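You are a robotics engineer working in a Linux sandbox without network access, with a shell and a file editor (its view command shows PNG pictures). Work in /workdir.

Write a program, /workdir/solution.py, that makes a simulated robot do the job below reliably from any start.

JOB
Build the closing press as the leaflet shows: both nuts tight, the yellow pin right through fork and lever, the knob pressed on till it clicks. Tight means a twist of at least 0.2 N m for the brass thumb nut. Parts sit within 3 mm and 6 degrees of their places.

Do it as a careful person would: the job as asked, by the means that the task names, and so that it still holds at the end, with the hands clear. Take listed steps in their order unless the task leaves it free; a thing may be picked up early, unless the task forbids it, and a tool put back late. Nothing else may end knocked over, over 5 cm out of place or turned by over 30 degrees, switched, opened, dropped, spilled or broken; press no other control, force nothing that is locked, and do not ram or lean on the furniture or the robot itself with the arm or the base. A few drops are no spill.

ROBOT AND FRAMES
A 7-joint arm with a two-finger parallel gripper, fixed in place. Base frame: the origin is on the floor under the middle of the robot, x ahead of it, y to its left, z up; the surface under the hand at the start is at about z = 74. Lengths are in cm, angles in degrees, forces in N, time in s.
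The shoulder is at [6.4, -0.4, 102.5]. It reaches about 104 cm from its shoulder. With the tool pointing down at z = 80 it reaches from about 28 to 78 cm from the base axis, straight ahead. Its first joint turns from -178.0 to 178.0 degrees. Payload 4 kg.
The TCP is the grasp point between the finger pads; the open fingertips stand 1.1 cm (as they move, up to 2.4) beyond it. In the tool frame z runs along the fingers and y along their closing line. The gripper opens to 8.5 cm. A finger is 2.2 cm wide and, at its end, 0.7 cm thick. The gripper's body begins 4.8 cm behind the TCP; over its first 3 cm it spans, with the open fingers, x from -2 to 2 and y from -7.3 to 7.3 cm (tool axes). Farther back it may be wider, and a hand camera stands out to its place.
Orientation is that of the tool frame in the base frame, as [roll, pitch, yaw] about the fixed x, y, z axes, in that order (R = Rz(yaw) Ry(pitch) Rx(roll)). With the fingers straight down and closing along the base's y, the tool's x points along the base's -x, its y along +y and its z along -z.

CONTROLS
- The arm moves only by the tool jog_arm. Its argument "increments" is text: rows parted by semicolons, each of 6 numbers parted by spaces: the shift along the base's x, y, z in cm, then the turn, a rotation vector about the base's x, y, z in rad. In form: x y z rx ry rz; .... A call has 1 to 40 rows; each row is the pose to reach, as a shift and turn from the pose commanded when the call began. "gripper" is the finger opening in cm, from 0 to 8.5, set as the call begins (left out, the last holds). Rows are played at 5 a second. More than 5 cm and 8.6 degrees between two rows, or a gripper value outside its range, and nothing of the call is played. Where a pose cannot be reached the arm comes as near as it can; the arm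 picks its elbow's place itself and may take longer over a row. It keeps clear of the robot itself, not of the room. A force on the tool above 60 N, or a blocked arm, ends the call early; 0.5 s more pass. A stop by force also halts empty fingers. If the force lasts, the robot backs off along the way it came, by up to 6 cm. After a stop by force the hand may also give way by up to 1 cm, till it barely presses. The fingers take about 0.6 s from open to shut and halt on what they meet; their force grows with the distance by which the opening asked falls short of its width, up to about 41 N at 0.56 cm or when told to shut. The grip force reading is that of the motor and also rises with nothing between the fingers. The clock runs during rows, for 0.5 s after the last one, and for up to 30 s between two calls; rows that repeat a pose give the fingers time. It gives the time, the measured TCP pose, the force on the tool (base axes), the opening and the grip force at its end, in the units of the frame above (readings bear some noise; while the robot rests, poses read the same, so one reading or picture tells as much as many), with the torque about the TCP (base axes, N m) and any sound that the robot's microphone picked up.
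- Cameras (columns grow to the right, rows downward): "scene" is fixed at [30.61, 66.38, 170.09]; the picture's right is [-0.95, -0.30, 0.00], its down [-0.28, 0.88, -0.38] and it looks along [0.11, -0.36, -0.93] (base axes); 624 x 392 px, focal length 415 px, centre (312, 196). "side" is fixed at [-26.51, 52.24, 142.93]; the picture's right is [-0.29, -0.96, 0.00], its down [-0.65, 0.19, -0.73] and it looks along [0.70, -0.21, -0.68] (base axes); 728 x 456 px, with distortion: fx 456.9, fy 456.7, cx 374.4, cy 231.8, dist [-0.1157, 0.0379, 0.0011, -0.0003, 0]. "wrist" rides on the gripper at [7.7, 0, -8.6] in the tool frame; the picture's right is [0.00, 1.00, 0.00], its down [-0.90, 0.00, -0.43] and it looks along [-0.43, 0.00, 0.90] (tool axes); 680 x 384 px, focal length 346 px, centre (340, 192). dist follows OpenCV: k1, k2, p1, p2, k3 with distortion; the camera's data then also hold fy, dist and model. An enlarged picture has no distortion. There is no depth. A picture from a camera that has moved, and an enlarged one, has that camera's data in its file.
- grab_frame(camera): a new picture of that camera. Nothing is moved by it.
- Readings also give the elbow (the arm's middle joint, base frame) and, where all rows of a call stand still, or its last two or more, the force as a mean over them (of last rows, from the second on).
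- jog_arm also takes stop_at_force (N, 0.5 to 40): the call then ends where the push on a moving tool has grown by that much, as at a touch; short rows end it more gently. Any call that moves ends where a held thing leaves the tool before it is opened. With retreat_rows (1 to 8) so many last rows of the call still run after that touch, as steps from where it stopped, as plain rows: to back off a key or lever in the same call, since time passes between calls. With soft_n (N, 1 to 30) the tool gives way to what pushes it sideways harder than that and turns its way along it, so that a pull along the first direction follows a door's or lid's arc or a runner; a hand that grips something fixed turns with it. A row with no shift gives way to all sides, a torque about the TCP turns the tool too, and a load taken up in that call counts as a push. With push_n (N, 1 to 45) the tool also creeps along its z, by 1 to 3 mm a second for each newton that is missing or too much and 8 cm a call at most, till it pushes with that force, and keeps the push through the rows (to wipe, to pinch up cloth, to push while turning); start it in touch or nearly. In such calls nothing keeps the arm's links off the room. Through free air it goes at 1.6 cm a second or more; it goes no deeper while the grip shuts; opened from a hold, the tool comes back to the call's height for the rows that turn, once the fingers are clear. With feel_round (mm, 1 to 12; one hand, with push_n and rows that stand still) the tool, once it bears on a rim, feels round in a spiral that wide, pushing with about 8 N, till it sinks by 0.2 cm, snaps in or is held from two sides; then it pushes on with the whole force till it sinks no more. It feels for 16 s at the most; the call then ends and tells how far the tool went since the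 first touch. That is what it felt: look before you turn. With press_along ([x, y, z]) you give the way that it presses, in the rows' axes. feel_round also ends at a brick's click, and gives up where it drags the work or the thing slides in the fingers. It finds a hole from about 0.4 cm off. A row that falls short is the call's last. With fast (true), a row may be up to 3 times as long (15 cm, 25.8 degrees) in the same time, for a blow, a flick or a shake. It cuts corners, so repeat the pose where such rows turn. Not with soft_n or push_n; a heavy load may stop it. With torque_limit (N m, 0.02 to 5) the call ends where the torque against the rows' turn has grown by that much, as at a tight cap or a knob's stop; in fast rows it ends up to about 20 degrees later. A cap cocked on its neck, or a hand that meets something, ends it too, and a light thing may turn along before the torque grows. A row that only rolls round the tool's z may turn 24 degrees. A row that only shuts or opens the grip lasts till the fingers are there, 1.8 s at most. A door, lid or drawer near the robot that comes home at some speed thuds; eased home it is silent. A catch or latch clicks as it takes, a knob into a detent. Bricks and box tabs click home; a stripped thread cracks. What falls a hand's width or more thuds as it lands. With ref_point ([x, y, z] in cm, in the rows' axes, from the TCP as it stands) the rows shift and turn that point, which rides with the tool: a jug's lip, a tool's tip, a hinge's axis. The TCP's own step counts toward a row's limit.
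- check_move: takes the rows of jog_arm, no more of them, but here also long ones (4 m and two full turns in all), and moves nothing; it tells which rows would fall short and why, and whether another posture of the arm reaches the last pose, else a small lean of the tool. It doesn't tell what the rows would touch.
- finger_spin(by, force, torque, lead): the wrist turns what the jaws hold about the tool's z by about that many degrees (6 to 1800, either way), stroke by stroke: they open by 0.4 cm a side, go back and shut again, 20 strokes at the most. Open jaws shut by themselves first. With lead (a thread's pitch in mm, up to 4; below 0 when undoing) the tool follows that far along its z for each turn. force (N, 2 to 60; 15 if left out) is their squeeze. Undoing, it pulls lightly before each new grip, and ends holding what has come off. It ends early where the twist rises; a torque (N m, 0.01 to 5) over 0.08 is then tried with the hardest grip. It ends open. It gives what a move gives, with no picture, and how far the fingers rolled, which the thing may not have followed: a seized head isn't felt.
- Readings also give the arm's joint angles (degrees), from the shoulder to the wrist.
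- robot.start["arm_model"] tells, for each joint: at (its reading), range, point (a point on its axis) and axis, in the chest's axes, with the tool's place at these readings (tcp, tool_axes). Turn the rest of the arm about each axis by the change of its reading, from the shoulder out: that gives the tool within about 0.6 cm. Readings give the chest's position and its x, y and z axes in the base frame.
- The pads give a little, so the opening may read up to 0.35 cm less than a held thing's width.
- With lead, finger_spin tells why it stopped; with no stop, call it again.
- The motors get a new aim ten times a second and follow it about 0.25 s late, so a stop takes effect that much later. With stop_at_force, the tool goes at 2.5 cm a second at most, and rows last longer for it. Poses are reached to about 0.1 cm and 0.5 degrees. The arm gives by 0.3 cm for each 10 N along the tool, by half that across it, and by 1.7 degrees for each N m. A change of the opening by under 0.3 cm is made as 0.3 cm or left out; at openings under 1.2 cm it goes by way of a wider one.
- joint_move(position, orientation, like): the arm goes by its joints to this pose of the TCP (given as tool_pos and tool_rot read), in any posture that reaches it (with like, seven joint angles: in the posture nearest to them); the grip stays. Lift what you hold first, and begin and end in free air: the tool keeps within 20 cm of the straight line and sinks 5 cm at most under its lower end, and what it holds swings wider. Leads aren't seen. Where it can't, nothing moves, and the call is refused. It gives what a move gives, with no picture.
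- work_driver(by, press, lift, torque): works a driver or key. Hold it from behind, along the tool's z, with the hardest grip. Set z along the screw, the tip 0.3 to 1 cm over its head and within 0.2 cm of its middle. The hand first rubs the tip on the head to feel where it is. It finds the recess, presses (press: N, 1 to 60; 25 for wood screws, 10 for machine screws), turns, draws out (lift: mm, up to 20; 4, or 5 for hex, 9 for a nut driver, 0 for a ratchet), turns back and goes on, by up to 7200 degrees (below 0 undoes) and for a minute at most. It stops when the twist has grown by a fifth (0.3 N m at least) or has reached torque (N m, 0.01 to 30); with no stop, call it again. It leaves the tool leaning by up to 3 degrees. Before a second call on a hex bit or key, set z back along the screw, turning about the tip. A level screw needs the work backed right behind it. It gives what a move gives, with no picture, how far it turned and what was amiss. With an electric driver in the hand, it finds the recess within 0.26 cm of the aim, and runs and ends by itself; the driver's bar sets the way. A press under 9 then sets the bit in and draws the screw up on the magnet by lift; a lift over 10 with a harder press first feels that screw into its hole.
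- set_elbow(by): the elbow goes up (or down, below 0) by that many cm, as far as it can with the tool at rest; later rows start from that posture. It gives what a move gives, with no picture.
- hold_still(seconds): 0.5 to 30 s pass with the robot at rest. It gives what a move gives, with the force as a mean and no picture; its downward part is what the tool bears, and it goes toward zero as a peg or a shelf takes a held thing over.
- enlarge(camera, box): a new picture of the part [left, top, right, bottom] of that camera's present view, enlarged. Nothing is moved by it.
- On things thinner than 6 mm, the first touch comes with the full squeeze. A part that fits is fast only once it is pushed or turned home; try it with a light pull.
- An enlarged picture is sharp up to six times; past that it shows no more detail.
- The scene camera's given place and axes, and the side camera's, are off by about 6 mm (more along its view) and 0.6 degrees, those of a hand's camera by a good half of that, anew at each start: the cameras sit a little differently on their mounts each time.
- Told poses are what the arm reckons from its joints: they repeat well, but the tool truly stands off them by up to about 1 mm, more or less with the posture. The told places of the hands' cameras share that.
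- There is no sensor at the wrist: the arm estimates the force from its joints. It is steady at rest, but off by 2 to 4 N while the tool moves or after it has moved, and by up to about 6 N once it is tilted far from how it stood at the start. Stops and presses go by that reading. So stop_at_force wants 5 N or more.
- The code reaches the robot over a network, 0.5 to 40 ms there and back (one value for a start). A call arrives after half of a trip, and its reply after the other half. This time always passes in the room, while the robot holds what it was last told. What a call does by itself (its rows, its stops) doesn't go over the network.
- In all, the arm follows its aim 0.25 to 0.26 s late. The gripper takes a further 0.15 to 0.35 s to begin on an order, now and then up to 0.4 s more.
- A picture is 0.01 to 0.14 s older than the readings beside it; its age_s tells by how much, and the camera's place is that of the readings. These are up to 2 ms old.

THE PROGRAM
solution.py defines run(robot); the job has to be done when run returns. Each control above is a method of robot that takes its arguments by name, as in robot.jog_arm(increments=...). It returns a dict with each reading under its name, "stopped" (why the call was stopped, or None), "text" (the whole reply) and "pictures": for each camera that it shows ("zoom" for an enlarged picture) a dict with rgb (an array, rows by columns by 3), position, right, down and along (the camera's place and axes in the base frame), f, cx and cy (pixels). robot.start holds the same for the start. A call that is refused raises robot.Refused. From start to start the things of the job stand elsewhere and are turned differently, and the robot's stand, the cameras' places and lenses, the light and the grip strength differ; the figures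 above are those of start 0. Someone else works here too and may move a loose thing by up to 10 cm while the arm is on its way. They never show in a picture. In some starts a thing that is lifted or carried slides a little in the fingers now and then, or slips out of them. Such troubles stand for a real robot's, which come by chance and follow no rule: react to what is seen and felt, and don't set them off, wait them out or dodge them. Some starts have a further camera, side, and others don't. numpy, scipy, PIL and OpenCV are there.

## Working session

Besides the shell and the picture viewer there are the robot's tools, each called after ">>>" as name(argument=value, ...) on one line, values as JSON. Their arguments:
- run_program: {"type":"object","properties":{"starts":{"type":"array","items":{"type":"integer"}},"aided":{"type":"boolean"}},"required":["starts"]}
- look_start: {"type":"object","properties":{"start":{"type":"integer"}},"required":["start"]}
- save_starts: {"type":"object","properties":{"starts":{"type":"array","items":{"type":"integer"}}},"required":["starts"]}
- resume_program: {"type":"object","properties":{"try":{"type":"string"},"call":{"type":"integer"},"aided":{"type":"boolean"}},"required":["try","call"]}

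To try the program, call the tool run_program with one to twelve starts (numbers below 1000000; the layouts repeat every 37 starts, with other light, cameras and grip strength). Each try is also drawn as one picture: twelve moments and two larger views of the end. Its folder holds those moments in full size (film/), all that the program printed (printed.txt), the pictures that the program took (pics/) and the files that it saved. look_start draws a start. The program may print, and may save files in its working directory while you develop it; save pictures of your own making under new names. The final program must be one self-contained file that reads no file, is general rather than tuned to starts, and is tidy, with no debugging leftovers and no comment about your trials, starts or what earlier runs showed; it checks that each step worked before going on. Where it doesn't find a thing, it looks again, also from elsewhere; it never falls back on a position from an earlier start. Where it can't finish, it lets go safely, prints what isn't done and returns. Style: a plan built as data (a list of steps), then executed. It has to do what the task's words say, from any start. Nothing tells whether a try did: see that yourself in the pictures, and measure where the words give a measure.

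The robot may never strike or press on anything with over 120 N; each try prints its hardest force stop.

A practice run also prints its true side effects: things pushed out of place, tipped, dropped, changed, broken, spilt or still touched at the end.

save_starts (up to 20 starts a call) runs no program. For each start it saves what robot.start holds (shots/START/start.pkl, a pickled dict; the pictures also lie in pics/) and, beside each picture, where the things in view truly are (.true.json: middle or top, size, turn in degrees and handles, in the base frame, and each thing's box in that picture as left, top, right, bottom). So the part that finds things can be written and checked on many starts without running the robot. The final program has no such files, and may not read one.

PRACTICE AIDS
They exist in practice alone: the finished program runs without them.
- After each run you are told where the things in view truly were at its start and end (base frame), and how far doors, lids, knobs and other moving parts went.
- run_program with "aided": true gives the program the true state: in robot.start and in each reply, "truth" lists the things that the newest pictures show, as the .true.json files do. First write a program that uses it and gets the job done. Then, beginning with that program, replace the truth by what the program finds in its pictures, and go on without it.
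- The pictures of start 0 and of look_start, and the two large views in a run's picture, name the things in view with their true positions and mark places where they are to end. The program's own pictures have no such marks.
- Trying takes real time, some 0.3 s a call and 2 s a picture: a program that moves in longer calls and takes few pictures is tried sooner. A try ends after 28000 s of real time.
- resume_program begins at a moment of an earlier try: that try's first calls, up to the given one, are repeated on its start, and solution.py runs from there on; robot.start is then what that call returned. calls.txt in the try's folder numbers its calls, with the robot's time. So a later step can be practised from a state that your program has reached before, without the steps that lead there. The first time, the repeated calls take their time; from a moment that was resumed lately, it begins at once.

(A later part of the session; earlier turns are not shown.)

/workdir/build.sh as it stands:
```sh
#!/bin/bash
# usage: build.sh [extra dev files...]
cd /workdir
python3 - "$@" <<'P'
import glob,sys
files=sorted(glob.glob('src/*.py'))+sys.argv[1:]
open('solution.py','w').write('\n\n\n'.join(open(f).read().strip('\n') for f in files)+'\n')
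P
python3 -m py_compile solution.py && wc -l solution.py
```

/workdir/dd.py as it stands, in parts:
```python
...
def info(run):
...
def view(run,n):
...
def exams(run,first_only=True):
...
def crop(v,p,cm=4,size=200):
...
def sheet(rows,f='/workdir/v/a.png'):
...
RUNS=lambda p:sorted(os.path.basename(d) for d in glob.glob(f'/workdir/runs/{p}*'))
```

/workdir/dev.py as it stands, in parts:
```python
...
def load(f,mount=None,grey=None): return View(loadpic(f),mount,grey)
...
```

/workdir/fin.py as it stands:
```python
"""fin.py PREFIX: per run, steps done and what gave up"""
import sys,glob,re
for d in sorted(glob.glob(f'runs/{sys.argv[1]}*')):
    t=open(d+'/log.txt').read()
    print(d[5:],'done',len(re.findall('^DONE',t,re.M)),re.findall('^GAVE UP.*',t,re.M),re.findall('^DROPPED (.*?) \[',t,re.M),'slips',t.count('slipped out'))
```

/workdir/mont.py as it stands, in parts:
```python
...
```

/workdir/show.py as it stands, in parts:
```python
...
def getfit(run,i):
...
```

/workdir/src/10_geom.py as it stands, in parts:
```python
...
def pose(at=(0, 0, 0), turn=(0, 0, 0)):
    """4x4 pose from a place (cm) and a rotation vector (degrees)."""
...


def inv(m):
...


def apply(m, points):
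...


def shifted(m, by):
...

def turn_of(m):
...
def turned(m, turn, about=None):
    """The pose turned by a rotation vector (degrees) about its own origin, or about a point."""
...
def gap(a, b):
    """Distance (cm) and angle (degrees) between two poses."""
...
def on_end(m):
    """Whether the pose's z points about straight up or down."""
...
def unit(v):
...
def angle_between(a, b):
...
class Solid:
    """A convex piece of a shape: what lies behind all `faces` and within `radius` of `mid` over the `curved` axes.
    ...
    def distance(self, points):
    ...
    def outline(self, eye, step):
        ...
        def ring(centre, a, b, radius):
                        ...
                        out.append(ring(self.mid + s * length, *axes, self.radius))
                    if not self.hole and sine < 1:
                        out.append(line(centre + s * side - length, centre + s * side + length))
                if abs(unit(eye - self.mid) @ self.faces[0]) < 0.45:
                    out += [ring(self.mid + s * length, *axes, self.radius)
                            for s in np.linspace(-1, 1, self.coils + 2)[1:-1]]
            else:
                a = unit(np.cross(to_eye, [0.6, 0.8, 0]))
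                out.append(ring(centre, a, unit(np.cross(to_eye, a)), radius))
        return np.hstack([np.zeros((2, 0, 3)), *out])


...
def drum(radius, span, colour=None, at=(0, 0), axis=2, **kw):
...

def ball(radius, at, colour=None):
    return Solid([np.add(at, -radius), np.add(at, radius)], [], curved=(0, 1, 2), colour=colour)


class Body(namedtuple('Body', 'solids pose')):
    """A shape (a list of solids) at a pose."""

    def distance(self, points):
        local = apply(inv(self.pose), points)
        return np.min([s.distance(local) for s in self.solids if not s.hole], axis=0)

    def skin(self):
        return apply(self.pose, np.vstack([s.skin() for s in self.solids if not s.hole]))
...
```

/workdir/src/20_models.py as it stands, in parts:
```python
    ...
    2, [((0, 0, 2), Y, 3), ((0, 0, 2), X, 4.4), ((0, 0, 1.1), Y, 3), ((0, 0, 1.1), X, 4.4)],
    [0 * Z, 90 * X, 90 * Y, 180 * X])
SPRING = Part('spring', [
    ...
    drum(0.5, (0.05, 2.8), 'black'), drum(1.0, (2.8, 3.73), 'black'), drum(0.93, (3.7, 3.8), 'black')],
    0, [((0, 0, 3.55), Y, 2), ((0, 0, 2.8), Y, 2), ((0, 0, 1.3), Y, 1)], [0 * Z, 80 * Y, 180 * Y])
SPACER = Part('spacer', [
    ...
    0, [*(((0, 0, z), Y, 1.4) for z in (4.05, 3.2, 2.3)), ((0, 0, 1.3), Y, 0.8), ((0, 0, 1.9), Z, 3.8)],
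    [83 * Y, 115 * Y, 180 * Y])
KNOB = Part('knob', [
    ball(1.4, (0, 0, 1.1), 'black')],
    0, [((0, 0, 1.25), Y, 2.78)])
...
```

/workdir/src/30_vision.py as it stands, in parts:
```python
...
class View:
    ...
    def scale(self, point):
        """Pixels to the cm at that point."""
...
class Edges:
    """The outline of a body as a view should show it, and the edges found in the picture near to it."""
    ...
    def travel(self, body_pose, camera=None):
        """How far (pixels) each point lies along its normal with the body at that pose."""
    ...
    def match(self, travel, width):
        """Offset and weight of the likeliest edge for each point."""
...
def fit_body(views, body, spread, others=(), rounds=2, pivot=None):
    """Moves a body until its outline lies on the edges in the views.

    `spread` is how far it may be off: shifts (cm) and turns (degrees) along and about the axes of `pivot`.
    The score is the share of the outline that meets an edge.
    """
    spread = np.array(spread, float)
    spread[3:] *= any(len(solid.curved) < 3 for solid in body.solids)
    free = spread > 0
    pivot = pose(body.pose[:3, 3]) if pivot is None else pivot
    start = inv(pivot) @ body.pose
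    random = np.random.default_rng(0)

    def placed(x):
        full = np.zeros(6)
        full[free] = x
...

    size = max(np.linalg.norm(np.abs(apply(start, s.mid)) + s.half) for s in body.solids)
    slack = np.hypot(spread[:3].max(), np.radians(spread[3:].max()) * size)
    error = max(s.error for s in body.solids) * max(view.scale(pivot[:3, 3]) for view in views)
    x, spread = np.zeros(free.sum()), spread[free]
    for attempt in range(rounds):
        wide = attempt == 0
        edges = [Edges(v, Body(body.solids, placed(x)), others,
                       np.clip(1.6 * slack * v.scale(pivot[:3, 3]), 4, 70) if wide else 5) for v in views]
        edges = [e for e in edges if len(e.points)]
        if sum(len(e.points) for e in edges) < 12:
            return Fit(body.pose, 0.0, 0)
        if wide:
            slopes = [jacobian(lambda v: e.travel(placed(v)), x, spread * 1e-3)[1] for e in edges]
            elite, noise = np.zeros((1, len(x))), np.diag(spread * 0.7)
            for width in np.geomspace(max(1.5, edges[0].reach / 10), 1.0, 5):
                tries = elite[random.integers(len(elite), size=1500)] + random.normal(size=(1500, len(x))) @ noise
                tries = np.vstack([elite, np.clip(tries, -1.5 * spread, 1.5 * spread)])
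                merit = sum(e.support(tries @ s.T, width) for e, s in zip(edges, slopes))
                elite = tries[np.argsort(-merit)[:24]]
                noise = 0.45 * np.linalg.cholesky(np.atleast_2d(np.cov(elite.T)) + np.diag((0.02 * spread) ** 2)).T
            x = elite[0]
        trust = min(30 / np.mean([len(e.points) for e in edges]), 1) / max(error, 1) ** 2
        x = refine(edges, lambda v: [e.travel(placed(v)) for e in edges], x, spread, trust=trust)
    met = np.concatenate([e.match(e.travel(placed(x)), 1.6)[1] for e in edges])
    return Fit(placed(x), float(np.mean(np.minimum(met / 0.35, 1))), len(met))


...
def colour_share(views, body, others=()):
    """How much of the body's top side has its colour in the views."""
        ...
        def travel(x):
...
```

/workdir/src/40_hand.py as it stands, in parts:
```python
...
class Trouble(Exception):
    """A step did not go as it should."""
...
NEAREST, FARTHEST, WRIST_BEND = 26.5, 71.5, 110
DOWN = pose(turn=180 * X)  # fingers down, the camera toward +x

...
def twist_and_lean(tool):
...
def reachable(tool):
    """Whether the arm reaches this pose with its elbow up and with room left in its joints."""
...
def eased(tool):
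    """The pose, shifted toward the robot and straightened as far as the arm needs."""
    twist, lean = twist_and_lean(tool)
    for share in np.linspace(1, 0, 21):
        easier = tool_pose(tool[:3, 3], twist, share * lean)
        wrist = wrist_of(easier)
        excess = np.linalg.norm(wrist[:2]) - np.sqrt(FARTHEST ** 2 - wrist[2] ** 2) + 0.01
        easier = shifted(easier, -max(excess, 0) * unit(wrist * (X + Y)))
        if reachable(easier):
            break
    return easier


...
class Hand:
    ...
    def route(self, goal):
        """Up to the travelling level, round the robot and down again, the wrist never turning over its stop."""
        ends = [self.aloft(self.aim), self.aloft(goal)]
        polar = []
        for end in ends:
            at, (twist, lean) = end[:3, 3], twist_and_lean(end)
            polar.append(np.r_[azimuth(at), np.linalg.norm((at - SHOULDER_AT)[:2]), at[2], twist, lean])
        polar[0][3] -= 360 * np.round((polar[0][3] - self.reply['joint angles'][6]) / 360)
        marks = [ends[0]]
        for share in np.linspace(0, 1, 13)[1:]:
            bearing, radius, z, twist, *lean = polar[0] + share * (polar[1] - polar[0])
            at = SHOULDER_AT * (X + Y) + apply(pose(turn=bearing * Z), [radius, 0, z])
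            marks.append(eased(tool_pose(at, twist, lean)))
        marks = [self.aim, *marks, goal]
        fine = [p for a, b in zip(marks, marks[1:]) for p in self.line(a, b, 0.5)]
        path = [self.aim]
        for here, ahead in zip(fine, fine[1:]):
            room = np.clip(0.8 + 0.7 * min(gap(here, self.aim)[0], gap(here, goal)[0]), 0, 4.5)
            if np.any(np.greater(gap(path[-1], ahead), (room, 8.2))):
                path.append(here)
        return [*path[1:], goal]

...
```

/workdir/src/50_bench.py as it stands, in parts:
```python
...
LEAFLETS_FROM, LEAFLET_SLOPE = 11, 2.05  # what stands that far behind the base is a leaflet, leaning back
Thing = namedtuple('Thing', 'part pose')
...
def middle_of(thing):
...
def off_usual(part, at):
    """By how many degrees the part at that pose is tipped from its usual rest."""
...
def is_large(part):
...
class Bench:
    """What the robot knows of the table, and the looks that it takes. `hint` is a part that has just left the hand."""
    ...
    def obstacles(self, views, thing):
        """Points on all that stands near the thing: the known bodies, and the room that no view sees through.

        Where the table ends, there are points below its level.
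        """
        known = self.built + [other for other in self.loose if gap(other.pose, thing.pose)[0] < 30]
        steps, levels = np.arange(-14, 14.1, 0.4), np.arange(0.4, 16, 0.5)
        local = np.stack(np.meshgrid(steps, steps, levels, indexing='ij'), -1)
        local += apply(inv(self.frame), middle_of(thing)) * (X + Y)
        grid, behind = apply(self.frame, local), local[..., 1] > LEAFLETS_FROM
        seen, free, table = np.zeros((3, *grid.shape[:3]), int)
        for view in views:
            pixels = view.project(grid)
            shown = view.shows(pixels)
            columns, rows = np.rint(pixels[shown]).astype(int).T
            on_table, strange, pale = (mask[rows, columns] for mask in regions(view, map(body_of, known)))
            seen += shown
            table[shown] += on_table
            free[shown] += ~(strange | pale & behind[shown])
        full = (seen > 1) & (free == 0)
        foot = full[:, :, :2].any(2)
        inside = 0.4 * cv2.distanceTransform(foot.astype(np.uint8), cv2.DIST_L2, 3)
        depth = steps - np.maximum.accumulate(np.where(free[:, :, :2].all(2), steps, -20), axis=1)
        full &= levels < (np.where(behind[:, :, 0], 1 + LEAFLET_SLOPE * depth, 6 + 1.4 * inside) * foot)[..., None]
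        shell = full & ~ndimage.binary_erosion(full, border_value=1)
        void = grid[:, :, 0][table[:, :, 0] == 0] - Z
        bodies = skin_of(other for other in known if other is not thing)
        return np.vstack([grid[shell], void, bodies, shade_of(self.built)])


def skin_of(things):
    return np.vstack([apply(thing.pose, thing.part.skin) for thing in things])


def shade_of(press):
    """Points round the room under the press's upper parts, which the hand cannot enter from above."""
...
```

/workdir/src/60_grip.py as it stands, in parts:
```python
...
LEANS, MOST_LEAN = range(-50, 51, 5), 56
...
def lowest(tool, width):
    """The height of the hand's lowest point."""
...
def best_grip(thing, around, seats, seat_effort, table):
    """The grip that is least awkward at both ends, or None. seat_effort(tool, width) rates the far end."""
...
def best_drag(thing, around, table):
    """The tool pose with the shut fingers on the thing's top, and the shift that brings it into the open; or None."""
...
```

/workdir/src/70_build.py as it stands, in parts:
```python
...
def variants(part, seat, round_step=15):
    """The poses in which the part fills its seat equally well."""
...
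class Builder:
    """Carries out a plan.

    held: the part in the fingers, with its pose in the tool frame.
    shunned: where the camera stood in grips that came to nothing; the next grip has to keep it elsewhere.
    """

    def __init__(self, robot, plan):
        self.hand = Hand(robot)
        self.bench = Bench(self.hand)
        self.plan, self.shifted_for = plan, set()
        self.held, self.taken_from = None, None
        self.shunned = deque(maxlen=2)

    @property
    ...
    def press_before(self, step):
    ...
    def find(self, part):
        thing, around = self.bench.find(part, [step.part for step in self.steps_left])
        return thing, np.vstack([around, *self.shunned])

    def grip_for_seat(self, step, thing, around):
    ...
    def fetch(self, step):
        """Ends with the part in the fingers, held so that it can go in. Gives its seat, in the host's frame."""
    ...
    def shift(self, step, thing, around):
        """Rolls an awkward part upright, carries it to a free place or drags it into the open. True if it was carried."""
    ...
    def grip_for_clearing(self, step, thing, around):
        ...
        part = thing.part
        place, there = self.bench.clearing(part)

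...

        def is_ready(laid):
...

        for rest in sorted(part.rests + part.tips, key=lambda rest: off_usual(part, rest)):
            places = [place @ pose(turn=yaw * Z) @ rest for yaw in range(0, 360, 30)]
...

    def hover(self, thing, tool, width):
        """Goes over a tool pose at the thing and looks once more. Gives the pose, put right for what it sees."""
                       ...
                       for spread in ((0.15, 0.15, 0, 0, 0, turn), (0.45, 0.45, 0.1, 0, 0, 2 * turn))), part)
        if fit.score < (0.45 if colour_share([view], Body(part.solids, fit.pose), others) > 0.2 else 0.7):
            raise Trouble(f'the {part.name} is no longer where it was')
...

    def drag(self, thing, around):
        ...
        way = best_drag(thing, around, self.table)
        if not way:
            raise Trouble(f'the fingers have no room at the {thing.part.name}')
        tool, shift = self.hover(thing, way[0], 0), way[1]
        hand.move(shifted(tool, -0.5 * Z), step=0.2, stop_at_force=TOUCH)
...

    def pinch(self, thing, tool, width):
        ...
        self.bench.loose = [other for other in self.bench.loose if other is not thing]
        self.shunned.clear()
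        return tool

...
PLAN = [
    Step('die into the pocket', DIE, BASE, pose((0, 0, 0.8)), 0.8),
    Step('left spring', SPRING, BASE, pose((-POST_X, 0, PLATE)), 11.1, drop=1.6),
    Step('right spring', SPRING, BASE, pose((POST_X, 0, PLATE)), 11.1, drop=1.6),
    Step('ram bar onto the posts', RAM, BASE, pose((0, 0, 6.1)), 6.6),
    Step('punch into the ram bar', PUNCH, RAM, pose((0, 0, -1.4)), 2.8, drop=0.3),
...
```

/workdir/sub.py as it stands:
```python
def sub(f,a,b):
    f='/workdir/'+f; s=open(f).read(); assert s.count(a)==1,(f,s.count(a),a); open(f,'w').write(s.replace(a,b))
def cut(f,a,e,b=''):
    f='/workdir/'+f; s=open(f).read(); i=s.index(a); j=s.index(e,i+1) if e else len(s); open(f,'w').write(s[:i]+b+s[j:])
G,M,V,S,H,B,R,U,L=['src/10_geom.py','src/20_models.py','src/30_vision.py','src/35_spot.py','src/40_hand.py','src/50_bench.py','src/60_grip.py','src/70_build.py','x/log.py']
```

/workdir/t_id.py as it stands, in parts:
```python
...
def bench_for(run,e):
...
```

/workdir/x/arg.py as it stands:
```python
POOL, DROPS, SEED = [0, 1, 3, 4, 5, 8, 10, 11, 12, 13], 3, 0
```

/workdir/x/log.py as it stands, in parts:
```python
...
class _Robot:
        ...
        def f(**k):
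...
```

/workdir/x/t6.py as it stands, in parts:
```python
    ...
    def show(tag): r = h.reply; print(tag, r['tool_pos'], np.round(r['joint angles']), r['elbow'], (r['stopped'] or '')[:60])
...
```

```bash
cd /workdir && cat > st.sh <<'E'
#!/bin/bash
# st.sh RUN STEP [lines] [width]
sed -n "/^STEP $2 /,/^DONE $2 /p" /workdir/runs/$1/log.txt | grep -v "#.* line_up<\|let_go<\|travel<look\|#.* take<\|#.* hover<\|grip<pinch\|pinch<\|^DONE\|fit.* measure\|grip shift.* cost 10 " | sed 's/<do_step//g; s/  */ /g; s/stop_at_force/saf/; s/ q3=.*q7=[-0-9]*//; s/; the commanded pose is now the measured one//; s/, /,/g; s/ cpu .*//' | cut -c1-${4:-150} | head -${3:-30}
E
chmod +x st.sh; sed -i "s/re.findall('^DROPPED/re.findall(r'^DROPPED/" fin.py; ./st.sh 036_start11 4 26; echo; ./st.sh 036_start35 4 22
```

```text
STEP 4 punch into the ram bar call 236
 grip fetch punch cost 27 pick [ 1. -0. -0.] place [-0. -0. 0.] r 51.313 16826
 fit86 hover punch score 0.17 n418 d[0.08 0.03 0. ] r[0. 0. 0.] truth-fit [ 1.92 -5.26 -0.09] tilt 180 yaw -10.0
 fit87 hover punch score 0.15 n422 d[-0.52 0. 0.01] r[0. 0. 0.] truth-fit [ 2.52 -5.23 -0.1 ] tilt 180 yaw -10.0
TROUBLE the punch is no longer where it was
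 no grip fetch punch
 grip shift punch cost 14 pick [-113. 0. 0.] place [97. -0. -0.] r 53.75 16582
STAGE punch [-23.5 -16. 0. ]
 no grip shift punch
 no grip shift punch
 no grip shift punch
 grip shift punch cost 17 pick [-23. -0. 0.] place [-9. -0. -0.] r 53.75 16582
 fit92 hover punch score 0.93 n372 d[-0.07 0.03 0. ] r[0. 0. 0.] truth-fit [-0.01 0.04 0.04] tilt 180 yaw -10.0
 fit93 hover punch score 0.93 n372 d[-0.07 0.03 -0.01] r[0. 0. 0.] truth-fit [-0.01 0.04 0.05] tilt 180 yaw -10.0
 fit94 check_hold punch score 0.89 n337 d[-0.1 0.01 -0.01] r[-0.8 -0.1 0. ] inhand err [ 0.05 -0.01 -0.08] at [-0.04 -0.01 0.53] tilt 179
 fit95 check_hold punch score 0.92 n337 d[-0.05 0.01 -0.08] r[-0.9 -0.6 -0. ] inhand err [ 0. -0.01 -0.01] at [-0.04 -0.01 0.53] tilt 179
 fit96 check_hold punch score 0.94 n329 d[ 0.01 -0.02 0. ] r[-0.1 -0. 0. ] inhand err [ 0.04 -0.04 -0.08] at [-0.05 -0.07 0.54] tilt 180
 fit97 check_hold punch score 0.95 n329 d[ 0.04 -0.02 -0.04] r[-0.1 -0.5 0.2] inhand err [-0. -0.04 -0.04] at [-0.05 -0.07 0.54] tilt 180
 #289 t563 set_down<shift<fetch p[35.06,23.97,77.67] F[0.9,0.4,0.5] w2.0 
 #290 t565 set_down<shift<fetch {'saf': 7} p[35.03,23.96,76.47] F[0.0,0.2,0.8] w2.0 
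 no grip fetch punch
STAGE punch [-22. 1.75 0. ]
 no grip shift punch
 no grip shift punch
 no grip shift punch
 grip shift punch cost 16 pick [ 5. -0. -0.] place [ 4. -0. 0.] r 37.651 11938

STEP 4 punch into the ram bar call 151
 grip fetch punch cost 27 pick [ 3. -0. -0.] place [-11. -0. 0.] r 57.071 13388
 fit51 hover punch score 0.05 n420 d[-0.03 0.02 0. ] r[0. 0. 0.] truth-fit [-4.54 7.14 -1.14] tilt 80 yaw 102.0
 fit52 hover punch score 0.07 n420 d[-0.11 -0.02 0. ] r[0. 0. 0.] truth-fit [-4.46 7.18 -1.14] tilt 80 yaw 102.0
TROUBLE the punch is no longer where it was
 no grip fetch punch
 grip shift punch cost 41 pick [73. -5. 1.] place [73. -5. 1.] r 59.198 16269
STAGE punch [-25.5 -18.5 0. ]
 no grip shift punch
 no grip shift punch
 grip shift punch cost 50 pick [73. -0. -0.] place [13. -0. 0.] r 59.156 16269
 fit59 hover punch score 0.91 n418 d[0.05 0. 0. ] r[-0. 0. -0.2] truth-fit [-0.07 0.13 0.02] tilt 80 yaw 102.0
 fit60 hover punch score 0.92 n418 d[0.04 0.02 0.03] r[-0. -0. -0.2] truth-fit [-0.06 0.12 -0.01] tilt 80 yaw 102.0
 fit61 check_hold punch score 0.76 n145 d[-0.04 -0.01 -0.01] r[ 0.1 -0.3 -0. ] inhand err [ 0.11 -0.01 -0. ] at [-0.52 -0.02 1.78] tilt 80
 fit62 check_hold punch score 0.69 n190 d[-0.08 -0.01 0.04] r[ 0.6 -1.1 0.2] inhand err [ 0.15 -0. -0.04] at [-0.52 -0.02 1.78] tilt 80
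 fit63 check_hold punch score 0.61 n188 d[-0.01 -0.01 -0.01] r[ 0. -0. 0.] inhand err [ 0.08 -0.11 -0.03] at [-0.56 -0.12 1.75] tilt 80
 fit64 check_hold punch score 0.70 n186 d[-0.04 -0.01 0.02] r[ 1.1 -0.7 0.3] inhand err [ 0.11 -0.09 -0.05] at [-0.56 -0.12 1.75] tilt 80
 #207 t413 set_down<shift<fetch p[4.39,48.98,77.9] F[-0.4,-1.4,-0.9] w1.01 
 #208 t415 set_down<shift<fetch {'saf': 7} p[4.39,48.98,76.59] F[-1.3,-0.8,0.2] w1.01 
 no grip fetch punch
 grip shift punch cost 8 pick [20. -0. -0.] place [20. -0. -0.] r 47.058 12288
STAGE punch [ 0.25 -17. 0. ]
```

```bash
cd /workdir && cat > t_plan.py <<'E'
"""t_plan.py PART_STEP_INDEX...: offline fetch logic on an empty table, for each rest; prints the chain of moves"""
from dev import *
import collections,time
L=pickle.load(open('layouts.pkl','rb'))
def settle(part,at,table):
    best=min(part.rests,key=lambda r:0) 
    tilt=angle_between(at[:3,2],Z); 
    if min(abs(tilt-angle_between(r[:3,2],Z)) for r in part.rests)<3: return at
    k=[angle_between(t[:3,2],Z) for t in part.tips]; i=int(np.argmin(np.abs(np.array(k)-tilt)))
    goal=FALLS[part.name][i]; turn=unit(np.cross(at[:3,2],Z))*(tilt-goal)
    p=turned(at,turn,apply(at,part.middle)); return shifted(p,(table-apply(p,part.skin)[:,2].min())*Z)
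FALLS={'ram bar':[0,180],'bridge':[0],'punch':[80,80],'die':[0,90,0,90],'thumb nut':[0,90],'spacer':[0],'push rod':[0]}
def chain(step,frame,thing,clear=(-22,-14)):
    b=Builder.__new__(Builder); b.plan=PLAN; b.shifted_for=set(); b.shunned=[]; bn=b.bench=Bench.__new__(Bench); bn.frame=frame
    bn.built=b.press_before(step); press=np.vstack([skin_of(bn.built),shade_of(bn.built)]); S=dict(t=thing); log=[]
    b.find=lambda part:(S['t'],press)
    def clearing(part):
        c=[clear,(0,-17)]; mid=apply(inv(frame),middle_of(S['t']))[:2]; c=max(c,key=lambda p:min(np.linalg.norm(mid-p),9))
        return frame@pose([*c,0]),press
    bn.clearing=clearing
    def take(t,g): S['g']=g
    b.take=take
    def set_down(at): S['t']=Thing(thing.part,settle(thing.part,at,frame[2,3])); log.append('%d'%round(angle_between(at[:3,2],Z)))
    b.set_down=set_down
    def drag(t,a):
        w=best_drag(t,a,b.table); log.append('drag' if w else 'nodrag')
        if not w: raise Trouble()
        S['t']=Thing(t.part,shifted(t.pose,w[1]))
    b.drag=drag
    def roll(t,path): S['t']=Thing(t.part,path[-1]@inv(path[0])@t.pose); log.append('roll')
    b.roll=roll
    try: b.fetch(step); log.append('ok')
    except Trouble: log.append('FAIL')
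    return '>'.join(log)
if __name__=='__main__':
  rng=np.random.default_rng(1); N=int(os.environ.get('N',12))
  for k in map(int,sys.argv[1:]):
    step=PLAN[k]; part=step.part
    for ri,rest in enumerate(part.rests):
        if ri==0 and not os.environ.get('ALL'): continue
        C=collections.Counter(); t0=time.time()
        for n in range(N):
            frame=L[int(rng.integers(37))][0]
            while True:
                p=rng.uniform((-26,-22),(22,8))
                if abs(p[0])>17 or abs(p[1])>11: break
            C[chain(step,frame,Thing(part,frame@pose([*p,0],rng.uniform(0,360)*Z)@rest))]+=1
        print(part.name,turn_of(rest).round(),dict(C),f'{(time.time()-t0)/N:.0f}s',flush=True)
E
(python3 t_plan.py 4 0 1 5 8 > /tmp/p1.txt 2>&1 &) ; timeout 560 python3 t_plan.py 3 7 10 11 12; cat /tmp/p1.txt
```

```text
ram bar [90.  0.  0.] {'45>ok': 12} 1s
bridge [143.   0.   0.] {'90>0>ok': 3, '45>ok': 9} 2sTraceback (most recent call last):
  File "/workdir/t_plan.py", line 43, in <module>
    frame=L[int(rng.integers(37))][0]
          ~^^^^^^^^^^^^^^^^^^^^^^^
KeyError: 25
```

```bash
cd /workdir && sed -i 's/frame=L\[int(rng.integers(37))\]\[0\]/frame=L[int(rng.choice(sorted(L)))][0]/' t_plan.py; pkill -f t_plan; (python3 t_plan.py 4 0 1 5 8 > /tmp/p1.txt 2>&1 &) ; timeout 560 python3 t_plan.py 7 10 11 12; sleep 100; cat /tmp/p1.txt
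```

```text
bridge [143.   0.   0.] {'90>0>ok': 2, '45>ok': 10} 1s
bridge [90.  0.  0.] {'0>ok': 11, '45>ok': 1} 1s
bridge [-90.   0.   0.] {'0>ok': 4, '90>ok': 1, 'ok': 6, 'drag>drag>drag>drag>drag>FAIL': 1} 1s
push rod [ 0. 90.  0.] {'0>ok': 12} 6s
lever [ 0. 90.  0.] {'roll>ok': 3, '90>roll>ok': 5, '90>roll>0>ok': 3, 'roll>0>ok': 1} 3s
lever [  0. -90.   0.] {'90>roll>0>ok': 4, 'roll>ok': 3, 'roll>0>ok': 2, '90>roll>ok': 3} 5s
pin [  0. 115.   0.] {'83>ok': 12} 9s
Still running in the background as job /tmp/bash_jobs.1000/e9a3cdf6083e (pid 7994).
```

```bash
cd /workdir && tail -n +8 /tmp/bash_jobs.1000/e9a3cdf6083e/stdout; sleep 120; cat /tmp/p1.txt | tail -n 7
```

```text
punch [ 0. 80.  0.] {'0>ok': 10, '80>0>ok': 2} 8s
punch [ 0. 80.  0.] {'0>ok': 10, '80>0>ok': 2} 8s
```

```bash
cd /workdir && pkill -f t_plan; cat > ex.py <<'E'
"""ex.py RUN:step[:k] ...: the three views of the k-th exam in a step (last by default)"""
from dd import *
import show
rows=[]
for a in sys.argv[1:]:
    run,step,*k=a.split(':'); t=open(f'runs/{run}/log.txt').read()
    m=re.search(rf'^STEP {step} .*?(?=^STEP|\Z)',t,re.S|re.M)[0]
    ids=[int(i) for i in re.findall(r' fit(\d+) measure',m)]; D=info(run)
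    G={}
    for i in ids: G[tuple(D['fits'][i]['pics'])]=i
    ids=list(G.values()); f,V,O,part=show.getfit(run,ids[int(k[0]) if k else -1]); P=apply(f['fit'][0],part.middle)
    rows.append([crop(v,P,7,250) for v in V]); print(a,len(ids),apply(inv(D['frame']),P).round(1),round(angle_between(f['fit'][0][:3,2],Z)),round(f['fit'][1],2))
sheet([rows[i]+(rows[i+1] if i+1<len(rows) else []) for i in range(0,len(rows),2)])
E
python3 ex.py 036_start34:4 036_start31:4:1 036_start31:4:6 036_start32:4:1 036_start29:2:1 036_start28:13
```

```text
036_start34:4 13 [ 12.3 -10.9   0.8] 80 0.9
036_start31:4:1 15 [ 0.  -0.   1.9] 0 0.0
036_start31:4:6 15 [-3.9 16.1  0.7] 80 0.88
036_start32:4:1 6 [11.4 -0.2  0.7] 80 0.84
036_start29:2:1 12 [1.5 7.  0.9] 93 0.68
036_start28:13 12 [ 3.6 -1.8  2.9] 0 0.96
```

View /workdir/v/a.png

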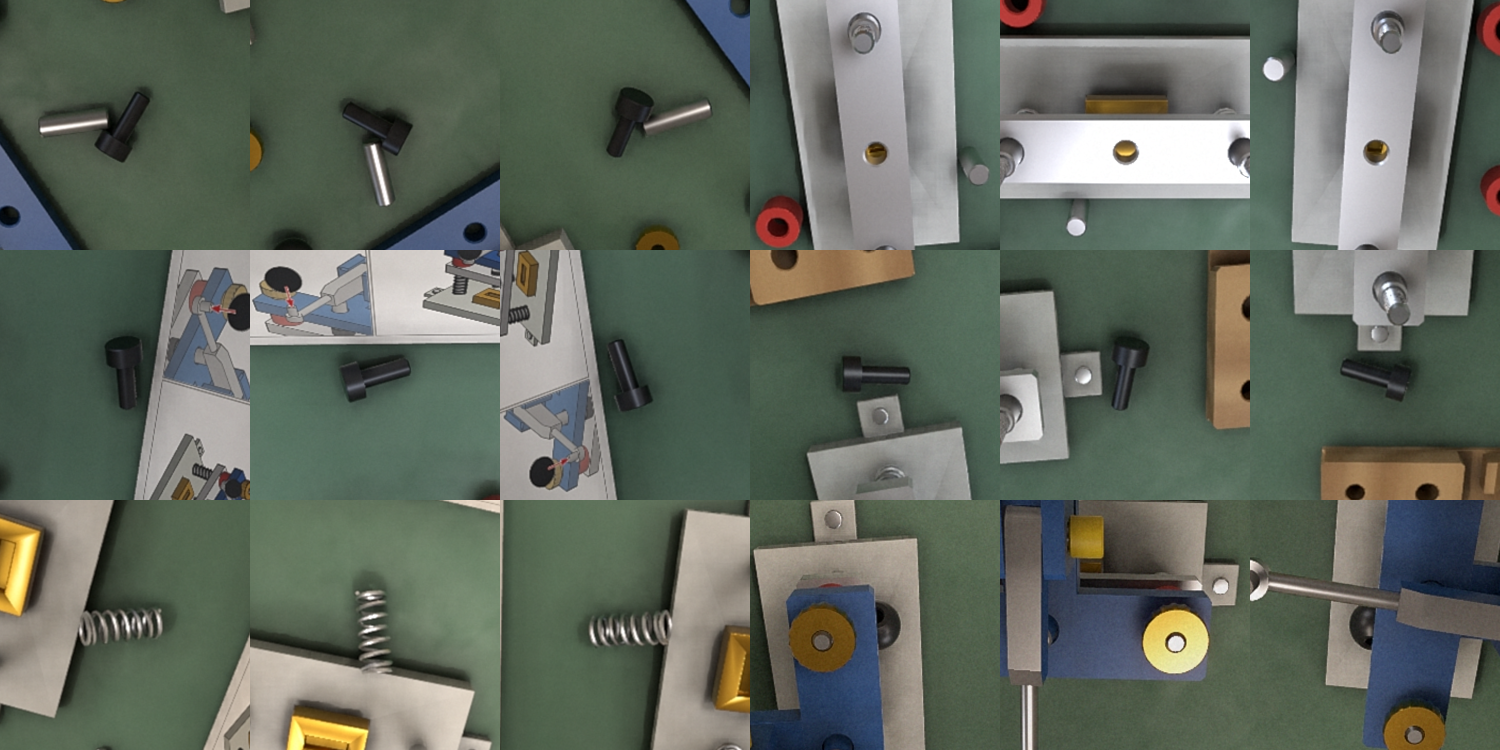

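```bash
cd /workdir && ./st.sh 036_start29 2 22 | grep -v "no grip shift"; python3 show.py 036_start29 $(grep "hover spring" runs/036_start29/log.txt | tail -n +5 | awk 'NR%4==1{print substr($1,4)}' | head -3); python3 -c "
import cv2; i=cv2.imread('v/a.png'); cv2.imwrite('v/a.png',cv2.resize(i,None,fx=.7,fy=.7,interpolation=cv2.INTER_AREA))"
```

```text
STEP 2 right spring call 154
 no grip fetch spring
 grip shift spring cost 15 pick [11. -0. -0.] place [11. 0. 0.] r 66.378 14530
STAGE spring [ 20.5 -17.25 0. ]
 grip shift spring cost 24 pick [11. -0. -0.] place [ 8. -0. -0.] r 66.378 14530
 fit87 hover spring score 0.29 n370 d[ 0. -0. 0.] r[-0. -0. -0.] truth-fit [-0.3 0.04 0.68] tilt 68 yaw 142.0
 fit88 hover spring score 0.18 n342 d[-0.22 -0.28 0.01] r[0. 0. 0.2] truth-fit [-0.08 0.32 0.67] tilt 68 yaw 142.0
TROUBLE the spring is no longer where it was
 no grip fetch spring
 grip shift spring cost 35 pick [ 6. 1. -10.] place [-174. 18. -169.] r 66.114 14732
STAGE spring [ 20.5 -17.5 0. ]
 grip shift spring cost 56 pick [ 6. 1. -5.] place [-81. -5. -1.] r 65.057 14732
 fit93 hover spring score 0.37 n994 d[0. 0. 0.] r[0. 0. 0.] truth-fit [-0.23 0. 0.67] tilt 68 yaw 142.0
 fit94 hover spring score 0.38 n994 d[-0.04 0.06 -0. ] r[0. 0. 0.] truth-fit [-0.19 -0.05 0.67] tilt 68 yaw 142.0
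TROUBLE the spring is no longer where it was
 no grip fetch spring
DRAG spring [2.9 0.78 0. ]
```

View /workdir/v/a.png

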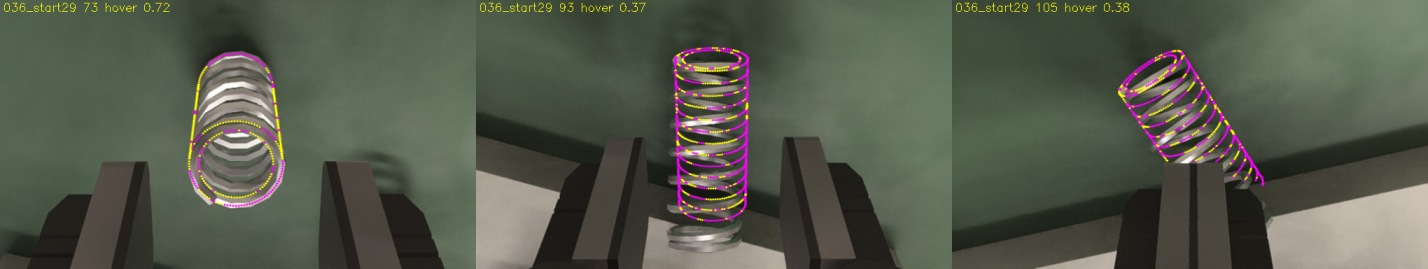

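```bash
cd /workdir && cat > t_knob.py <<'E'
from t_id import *
rows=[]
for run in RUNS('034'):
    for e in exams(run):
        if e['part']!='knob': continue
        b,th=bench_for(run,e); V=[view(run,e['pic']+k) for k in range(3)]; t=e['truth'][0]; P=apply(b.frame,t[0])
        if t[0][2]<0 or t[1]<10: continue
        print(run,t); rows.append([cv2.convertScaleAbs(crop(v,P,2.2,220),alpha=2) for v in V])
        D=info(run); f=[f for f in D['fits'] if f['part']=='knob' and f['pics'][0]>e['pic']+2 and f['who'] in ('hover','check_hold')]
        for g in f[:1]+f[1:3:2]:
            v=view(run,g['pics'][0]); v.pose=g['cams'][0]; rows[-1].append(cv2.convertScaleAbs(crop(v,apply(g['fit'][0],KNOB.middle),2.2,220),alpha=2))
sheet(rows)
E
python3 t_knob.py
```

```text
034_start19 ([-6.6, -6.3, 1.3], 77)
034_start21 ([-1.5, -15.4, 1.3], 111)
034_start25 ([32.4, -20.6, 1.3], 137)
```

View /workdir/v/a.png

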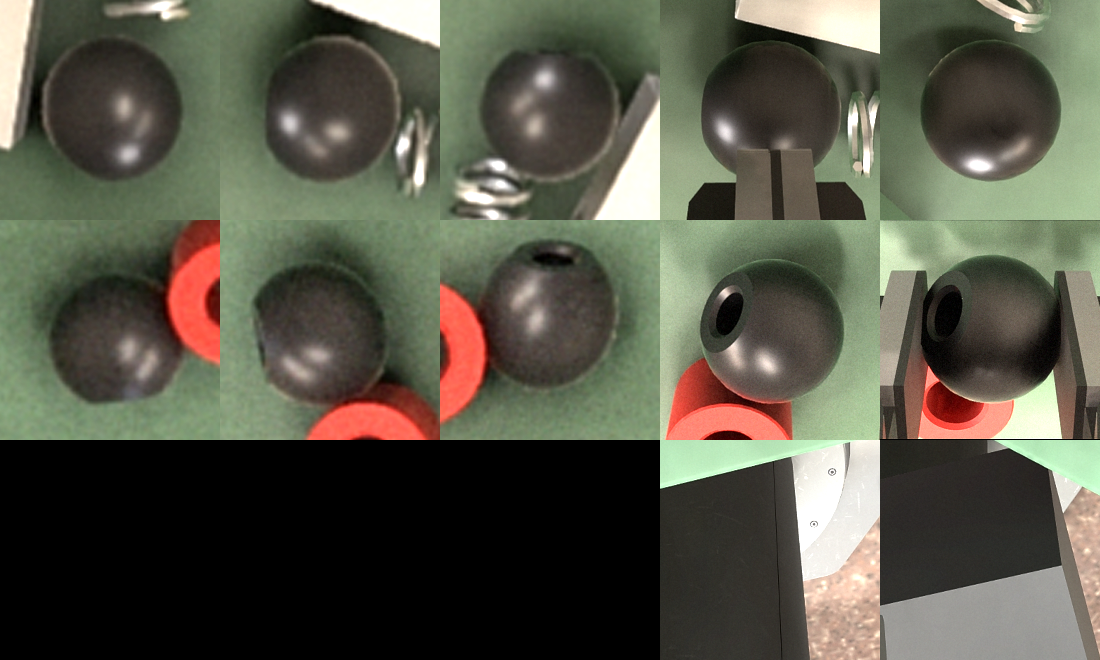

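```bash
cd /workdir && rm -rf /tmp/src_ctx7a && cp -r src /tmp/src_ctx7a && python3 - <<'E'
from sub import *
# 1 score width by the model's error
sub(V,"np.clip(1.6 * slack * v.scale(pivot[:3, 3]), 4, 70) if wide else 5) for v in views]","np.clip(1.6 * slack * v.scale(pivot[:3, 3]), 4, 70) if wide else max(5, 2 * error))\n                 for v in views]")
sub(V,"e.match(e.travel(placed(x)), 1.6)[1]","e.match(e.travel(placed(x)), max(1.6, 0.7 * error))[1]")
# 2 hover
sub(U,"if fit.score < (0.45 if colour_share([view], Body(part.solids, fit.pose), others) > 0.2 else 0.7):",
      "if fit.score + min(colour_share([view], Body(part.solids, fit.pose), others), 0.35) < 0.68:")
# 3 models
sub(M,"""    0, [((0, 0, 3.55), Y, 2), ((0, 0, 2.8), Y, 2), ((0, 0, 1.3), Y, 1)], [0 * Z, 80 * Y, 180 * Y])""",
"""    0, [((0, 0, 3.55), Y, 2), ((0, 0, 2.8), Y, 2), ((0, 0, 1.3), Y, 1), ((0, 0, 0.5), Y, 1), ((0, 0, 1.9), Z, 3.8)],
    [0 * Z, 80 * Y, 180 * Y], [120 * Y])""")
sub(M,"""    [83 * Y, 115 * Y, 180 * Y])""","""    [83 * Y, 115 * Y, 180 * Y], [130 * Y])""")
sub(M,"""    [0 * Z, 90 * X, 90 * Y, 180 * X])""","""    [0 * Z, 90 * X, 90 * Y, 180 * X], [40 * X, 45 * Y, 115 * X])""")
# 5 carry speed
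sub(H,"""        path = [self.aim]
        for here""","""        path, pace = [self.aim], CARRY_PACE if self.holding else FREE_PACE
        for here""")
sub(H,"gap(here, goal)[0]), 0, 4.5)","gap(here, goal)[0]), 0, pace)")
sub(H,"DOWN = pose(","FREE_PACE, CARRY_PACE = 4.5, 2.5  # cm a row\nDOWN = pose(")
# 6 clearing
cut(U,"        for rest in sorted(part.rests + part.tips","    def hover(",'''        def grip_for(places):
            seats = [seat for at in places for seat in variants(part, at, 180)]
            return best_grip(thing, around, seats, seat_effort, self.table) if seats else None

        for rest in sorted(part.rests + part.tips, key=lambda rest: off_usual(part, rest)):
            places = [place @ pose(turn=yaw * Z) @ rest for yaw in range(0, 360, 30)]
            grip = grip_for(places)
            if grip and (part.fold or not on_end(rest)):
                grip = grip_for([at for at in places if is_ready(Thing(part, at))]) or grip
            if grip:
                return grip
        return None

''')
sub(R,'''    twist, lean = twist_and_lean(tool)
    if abs(twist) > 160 or np.linalg.norm(lean) > MOST_LEAN or not reachable(tool) or lowest(tool, width) < table + 0.1:
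        return np.inf
''','''    if angle_between(tool[:3, 2], -Z) > MOST_LEAN or lowest(tool, width) < table + 0.1 or not reachable(tool):
        return np.inf
    twist, lean = twist_and_lean(tool)
    if abs(twist) > 160:
        return np.inf
''')
E
sed -i "s/'die':\[0,90,0,90\]/'die':[0,0,90],'pin':[83]/" t_plan.py
(N=8 python3 t_plan.py 4 0 1 > /tmp/p1.txt 2>&1 &) ; N=8 timeout 570 python3 t_plan.py 12 8 5; cat /tmp/p1.txt
```

```text
pin [  0. 115.   0.] {'83>ok': 8} 14s
pin [  0. 180.   0.] {'115>83>ok': 8} 28s
thumb nut [ 0. 45.  0.] {'ok': 8} 1s
thumb nut [ 0. 90.  0.] {'45>ok': 3, 'ok': 5} 8s
thumb nut [  0. 180.   0.] {'90>ok': 8} 8s
spacer [ 0. 90.  0.] {'ok': 8} 0s
punch [ 0. 80.  0.] {'0>ok': 6, '80>0>ok': 2} 9s
punch [  0. 180.   0.] {'120>0>ok': 8} 9s
die [90.  0.  0.] {'0>ok': 5, '40>ok': 3} 2s
die [ 0. 90.  0.] {'45>ok': 2, '0>ok': 6} 2s
die [180.   0.   0.] {'90>ok': 6, '90>0>ok': 2} 2s
spring [ 0. 90.  0.] {'ok': 8} 0s
```

```bash
cd /workdir && python3 - <<'E'
from sub import *
sub(M,"[83 * Y, 115 * Y, 180 * Y], [130 * Y])","[83 * Y, 115 * Y, 180 * Y])")
sub(G,'''def ball(radius, at, colour=None):
    return Solid([np.add(at, -radius), np.add(at, radius)], [], curved=(0, 1, 2), colour=colour)
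''','''def ball(radius, height, colour):
    """A ball with its centre that high, cut flat at z = 0."""
    solid = Solid([height * Z - radius, height * Z + radius], [-Z], curved=(0, 1, 2), colour=colour)
    solid.levels[:] = 0
    return [solid, drum(np.sqrt(radius ** 2 - height ** 2), (0, 0.001), hole=True)]
''')
sub(G,'''                out.append(ring(centre, a, unit(np.cross(to_eye, a)), radius))
''','''                contour = np.array(ring(centre, a, unit(np.cross(to_eye, a)), radius))
                out.append(contour[:, self.distance(contour[0]) < 0.001])
''')
sub(M,"ball(1.4, (0, 0, 1.1), 'black')],","*ball(1.4, 1.1, 'black'), drum(0.45, (0, 0.001), hole=True)],")
sub(V,"spread[3:] *= any(len(solid.curved) < 3 for solid in body.solids)","spread[3:] *= not is_ball(body.solids)")
sub(G,"class Body(","def is_ball(solids):\n    return len(solids[0].curved) == 3\n\n\nclass Body(")
E
cat > t_knob.py <<'E'
from t_id import *
import time
def agree(views,body,others=()):
    t=0
    for v in views:
        e=Edges(v,body,others,3)
        if len(e.points): t+=(np.minimum(e.match(np.zeros(len(e.points)),1.2)[1]/0.35,1)-0.55).sum()
    return t
for run in RUNS('034')+RUNS('036')+RUNS('035')[:3]:
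    D=info(run); G={}
    for i,f in enumerate(D['fits']):
        if f['part']=='knob' and f['who']=='measure' and f['fit'][1]>0.6: G[tuple(f['pics'])]=i
    log=open(f'runs/{run}/log.txt').read()
    for i in list(G.values())[:2]:
        import show
        f,V,O,part=show.getfit(run,i); m=re.search(rf' fit{i} .*truth-fit \[(.*?)\] tilt (\S+)',log)
        if not m or np.linalg.norm(np.array(m[1].split(),float))>0.6: continue
        t0=time.time(); c=apply(f['fit'][0],[0,0,1.1])
        fit=fit_body(V,Body(KNOB.solids,f['fit'][0]),(.2,.2,.3,0,0,0),O); c=apply(fit.pose,[0,0,1.1])
        H=[turned(fit.pose,tilt*pose(turn=yaw*Z)[:3,0],c) for tilt in range(0,181,12) for yaw in np.linspace(0,360,int(30*np.sin(np.radians(tilt)))+1,endpoint=False)]
        S=[agree(V,Body(KNOB.solids,h),O) for h in H]; k=np.argmax(S)
        print(run,'true',m[2],'z',round(c[2]-D['frame'][2,3],2),'best',round(angle_between(H[k][:3,2],Z)),round(S[k],1),'upright',round(S[0],1),f'{time.time()-t0:.0f}s',flush=True)
E
python3 t_knob.py
```

```text
034_start12 true 0 z 0.9 best 72 41.3 upright 19.5 1s
034_start12 true 0 z 0.83 best 72 52.3 upright 29.1 1s
034_start15 true 0 z 0.98 best 72 59.5 upright 37.9 1s
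034_start19 true 0 z 1.01 best 72 52.2 upright 28.5 1s
034_start19 true 77 z 1.07 best 60 51.9 upright 33.6 1s
034_start21 true 0 z 0.92 best 72 45.9 upright 26.9 1s
034_start21 true 111 z 0.86 best 72 33.3 upright 14.0 1s
034_start22 true 0 z 1.01 best 72 68.2 upright 46.3 1s
034_start25 true 0 z 0.91 best 72 58.5 upright 33.2 1s
034_start26 true 0 z 0.9 best 60 58.4 upright 40.2 1s
034_start27 true 0 z 0.86 best 72 51.9 upright 31.0 1s
034_start27 true 0 z 0.89 best 72 40.2 upright 18.9 1s
036_start28 true 0 z 0.97 best 72 55.5 upright 37.5 1s
036_start28 true 0 z 0.85 best 72 44.6 upright 28.0 2s
036_start30 true 0 z 0.89 best 72 68.1 upright 44.0 1s
036_start30 true 0 z 0.99 best 72 49.4 upright 28.8 1s
036_start31 true 0 z 0.94 best 72 54.4 upright 30.5 1s
036_start32 true 0 z 0.8 best 72 60.4 upright 38.0 1s
036_start33 true 0 z 0.94 best 72 61.9 upright 39.7 1s
036_start35 true 0 z 0.81 best 72 54.1 upright 32.5 1s
036_start35 true 53 z 1.05 best 48 36.3 upright 21.6 0s
035_start13 true 0 z 1.0 best 72 70.2 upright 47.5 1s
035_start14 true 0 z 0.87 best 72 57.8 upright 36.6 1s
035_start16 true 0 z 0.99 best 60 38.9 upright 21.4 2s
```

```bash
cd /workdir && cp src/10_geom.py /tmp/geom_cutball.py && cp /tmp/src_ctx7a/10_geom.py src/10_geom.py && python3 - <<'E'
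from sub import *
sub(M,"*ball(1.4, 1.1, 'black'), drum(0.45, (0, 0.001), hole=True)],","ball(1.4, (0, 0, 1.1), 'black')],")
sub(V,"spread[3:] *= not is_ball(body.solids)","spread[3:] *= any(len(solid.curved) < 3 for solid in body.solids)")
sub(B,'''def skin_of(things):''','''    def firm_only(self, around, thing):
        """The points round a thing, less those on small neighbours, which the fingers can push aside."""
        local = apply(inv(self.frame), around)
        close = np.linalg.norm((around - middle_of(thing))[:, :2], axis=1) < 6
        small = close & (local[:, 1] < LEAFLETS_FROM) & (local[:, 2] > 0)
        large = [other for other in self.loose if is_large(other.part) and other is not thing]
        return np.vstack([around[~small], skin_of(self.built + large), shade_of(self.built)])


def skin_of(things):''')
sub(B,'''shade_of(self.built)])


    def firm_only''','''shade_of(self.built)])

    def firm_only''')
sub(U,'''        return thing, np.vstack([around, *self.shunned])
''','''        if self.hemmed_in > 1:
            around = self.bench.firm_only(around, thing)
        return thing, np.vstack([around, *self.shunned])
''')
sub(U,"        self.shunned = deque(maxlen=2)\n","        self.shunned, self.hemmed_in = deque(maxlen=2), 0\n")
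sub(U,'''the next grip has to keep it elsewhere.
''','''the next grip has to keep it elsewhere.
    hemmed_in: how often the fingers have found no room at the part since their last grip.
''')
sub(U,'''        if not way:
''','''        if not way:
            self.hemmed_in += 1
''')
sub(U,'''        self.shunned.clear()
''','''        self.shunned, self.hemmed_in = deque(maxlen=2), 0
''')
E
sed -i 's/b.shunned=\[\];/b.shunned=[]; b.hemmed_in=0;/' t_plan.py
./st.sh 036_start31 4 400 | grep "DRAG\|STAGE\|TROUBLE\|hover\|drag" | awk 'NR<=30' | sed 's/ n[0-9]* d.*truth-fit/ tf/; s/<shift<fetch//' | cut -c1-110
```

```text
 fit84 hover punch score 0.98 tf [-0.02 -0.01 -0.08] tilt 0 yaw 154.0
 fit85 hover punch score 0.98 tf [-0.02 -0. -0.08] tilt 0 yaw 154.0
TROUBLE test drop
DRAG punch [-2.83 -2.83 0. ]
 fit103 hover punch score 0.90 tf [ 0.13 -0.02 -0.01] tilt 80 yaw 55.0
 fit104 hover punch score 0.90 tf [ 0.13 -0.02 0.01] tilt 80 yaw 55.0
 #236 t448 drag {'saf': 7} p[58.69,58.13,78.48] F[-1.5,-1.0,4.0] w0.0 
 #237 t449 drag p[58.69,58.12,78.47] F[-2.8,-2.7,7.4] w0.0 
 #238 t452 drag {'saf': 12} p[55.71,55.26,77.7] F[0.3,0.0,-0.2] w0.0 
DRAG punch [-2. -3.46 0. ]
 fit109 hover punch score 0.91 tf [ 0.06 -0.03 0.01] tilt 80 yaw 46.0
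 fit110 hover punch score 0.92 tf [ 0.06 -0.02 0.02] tilt 80 yaw 46.0
 #249 t482 drag {'saf': 7} p[58.39,58.06,78.42] F[-2.1,-1.7,5.1] w0.0 
 #250 t483 drag p[58.41,58.08,78.41] F[-2.2,-2.5,8.9] w0.0 
 #251 t486 drag {'saf': 12} p[56.35,54.58,77.69] F[0.9,-0.1,-0.8] w0.0 
DRAG punch [-1.03 -3.86 0. ]
 fit115 hover punch score 0.91 tf [ 0.04 -0.06 -0.12] tilt 80 yaw 17.0
 fit116 hover punch score 0.91 tf [ 0.04 -0.06 -0.14] tilt 80 yaw 17.0
 #262 t514 drag {'saf': 7} p[58.36,57.51,78.05] F[-0.1,-0.3,1.8] w0.0 
 #263 t514 drag p[58.38,57.54,77.84] F[0.9,-0.5,1.9] w0.0 
 #264 t518 drag {'saf': 12} p[57.3,53.72,77.8] F[-0.7,0.6,0.2] w0.0 
DRAG punch [-2.12 -2.12 0. ]
 fit121 hover punch score 0.87 tf [ 0.06 -0.05 -0. ] tilt 80 yaw -76.0
 fit122 hover punch score 0.87 tf [ 0.06 -0.04 0.01] tilt 80 yaw -76.0
 #275 t547 drag {'saf': 7} p[58.18,57.22,77.94] F[0.6,0.8,-0.5] w0.0 
 #276 t548 drag p[58.15,57.21,77.82] F[0.2,-0.9,2.9] w0.0 
 #277 t551 drag {'saf': 12} p[55.96,55.08,77.65] F[0.9,1.3,-0.7] w0.0 
DRAG punch [-1.5 -2.6 0. ]
 fit127 hover punch score 0.87 tf [ 0.07 -0.02 -0.02] tilt 80 yaw -96.0
 fit128 hover punch score 0.87 tf [ 0.07 -0.02 -0.01] tilt 80 yaw -96.0
```

```bash
cd /workdir && echo "POOL, DROPS, SEED = [1, 4, 7, 10, 11, 11, 12], 3, 0" > x/arg.py; ./build.sh x/log.py x/arg.py x/drop2.py
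```

```text
1926 solution.py
```

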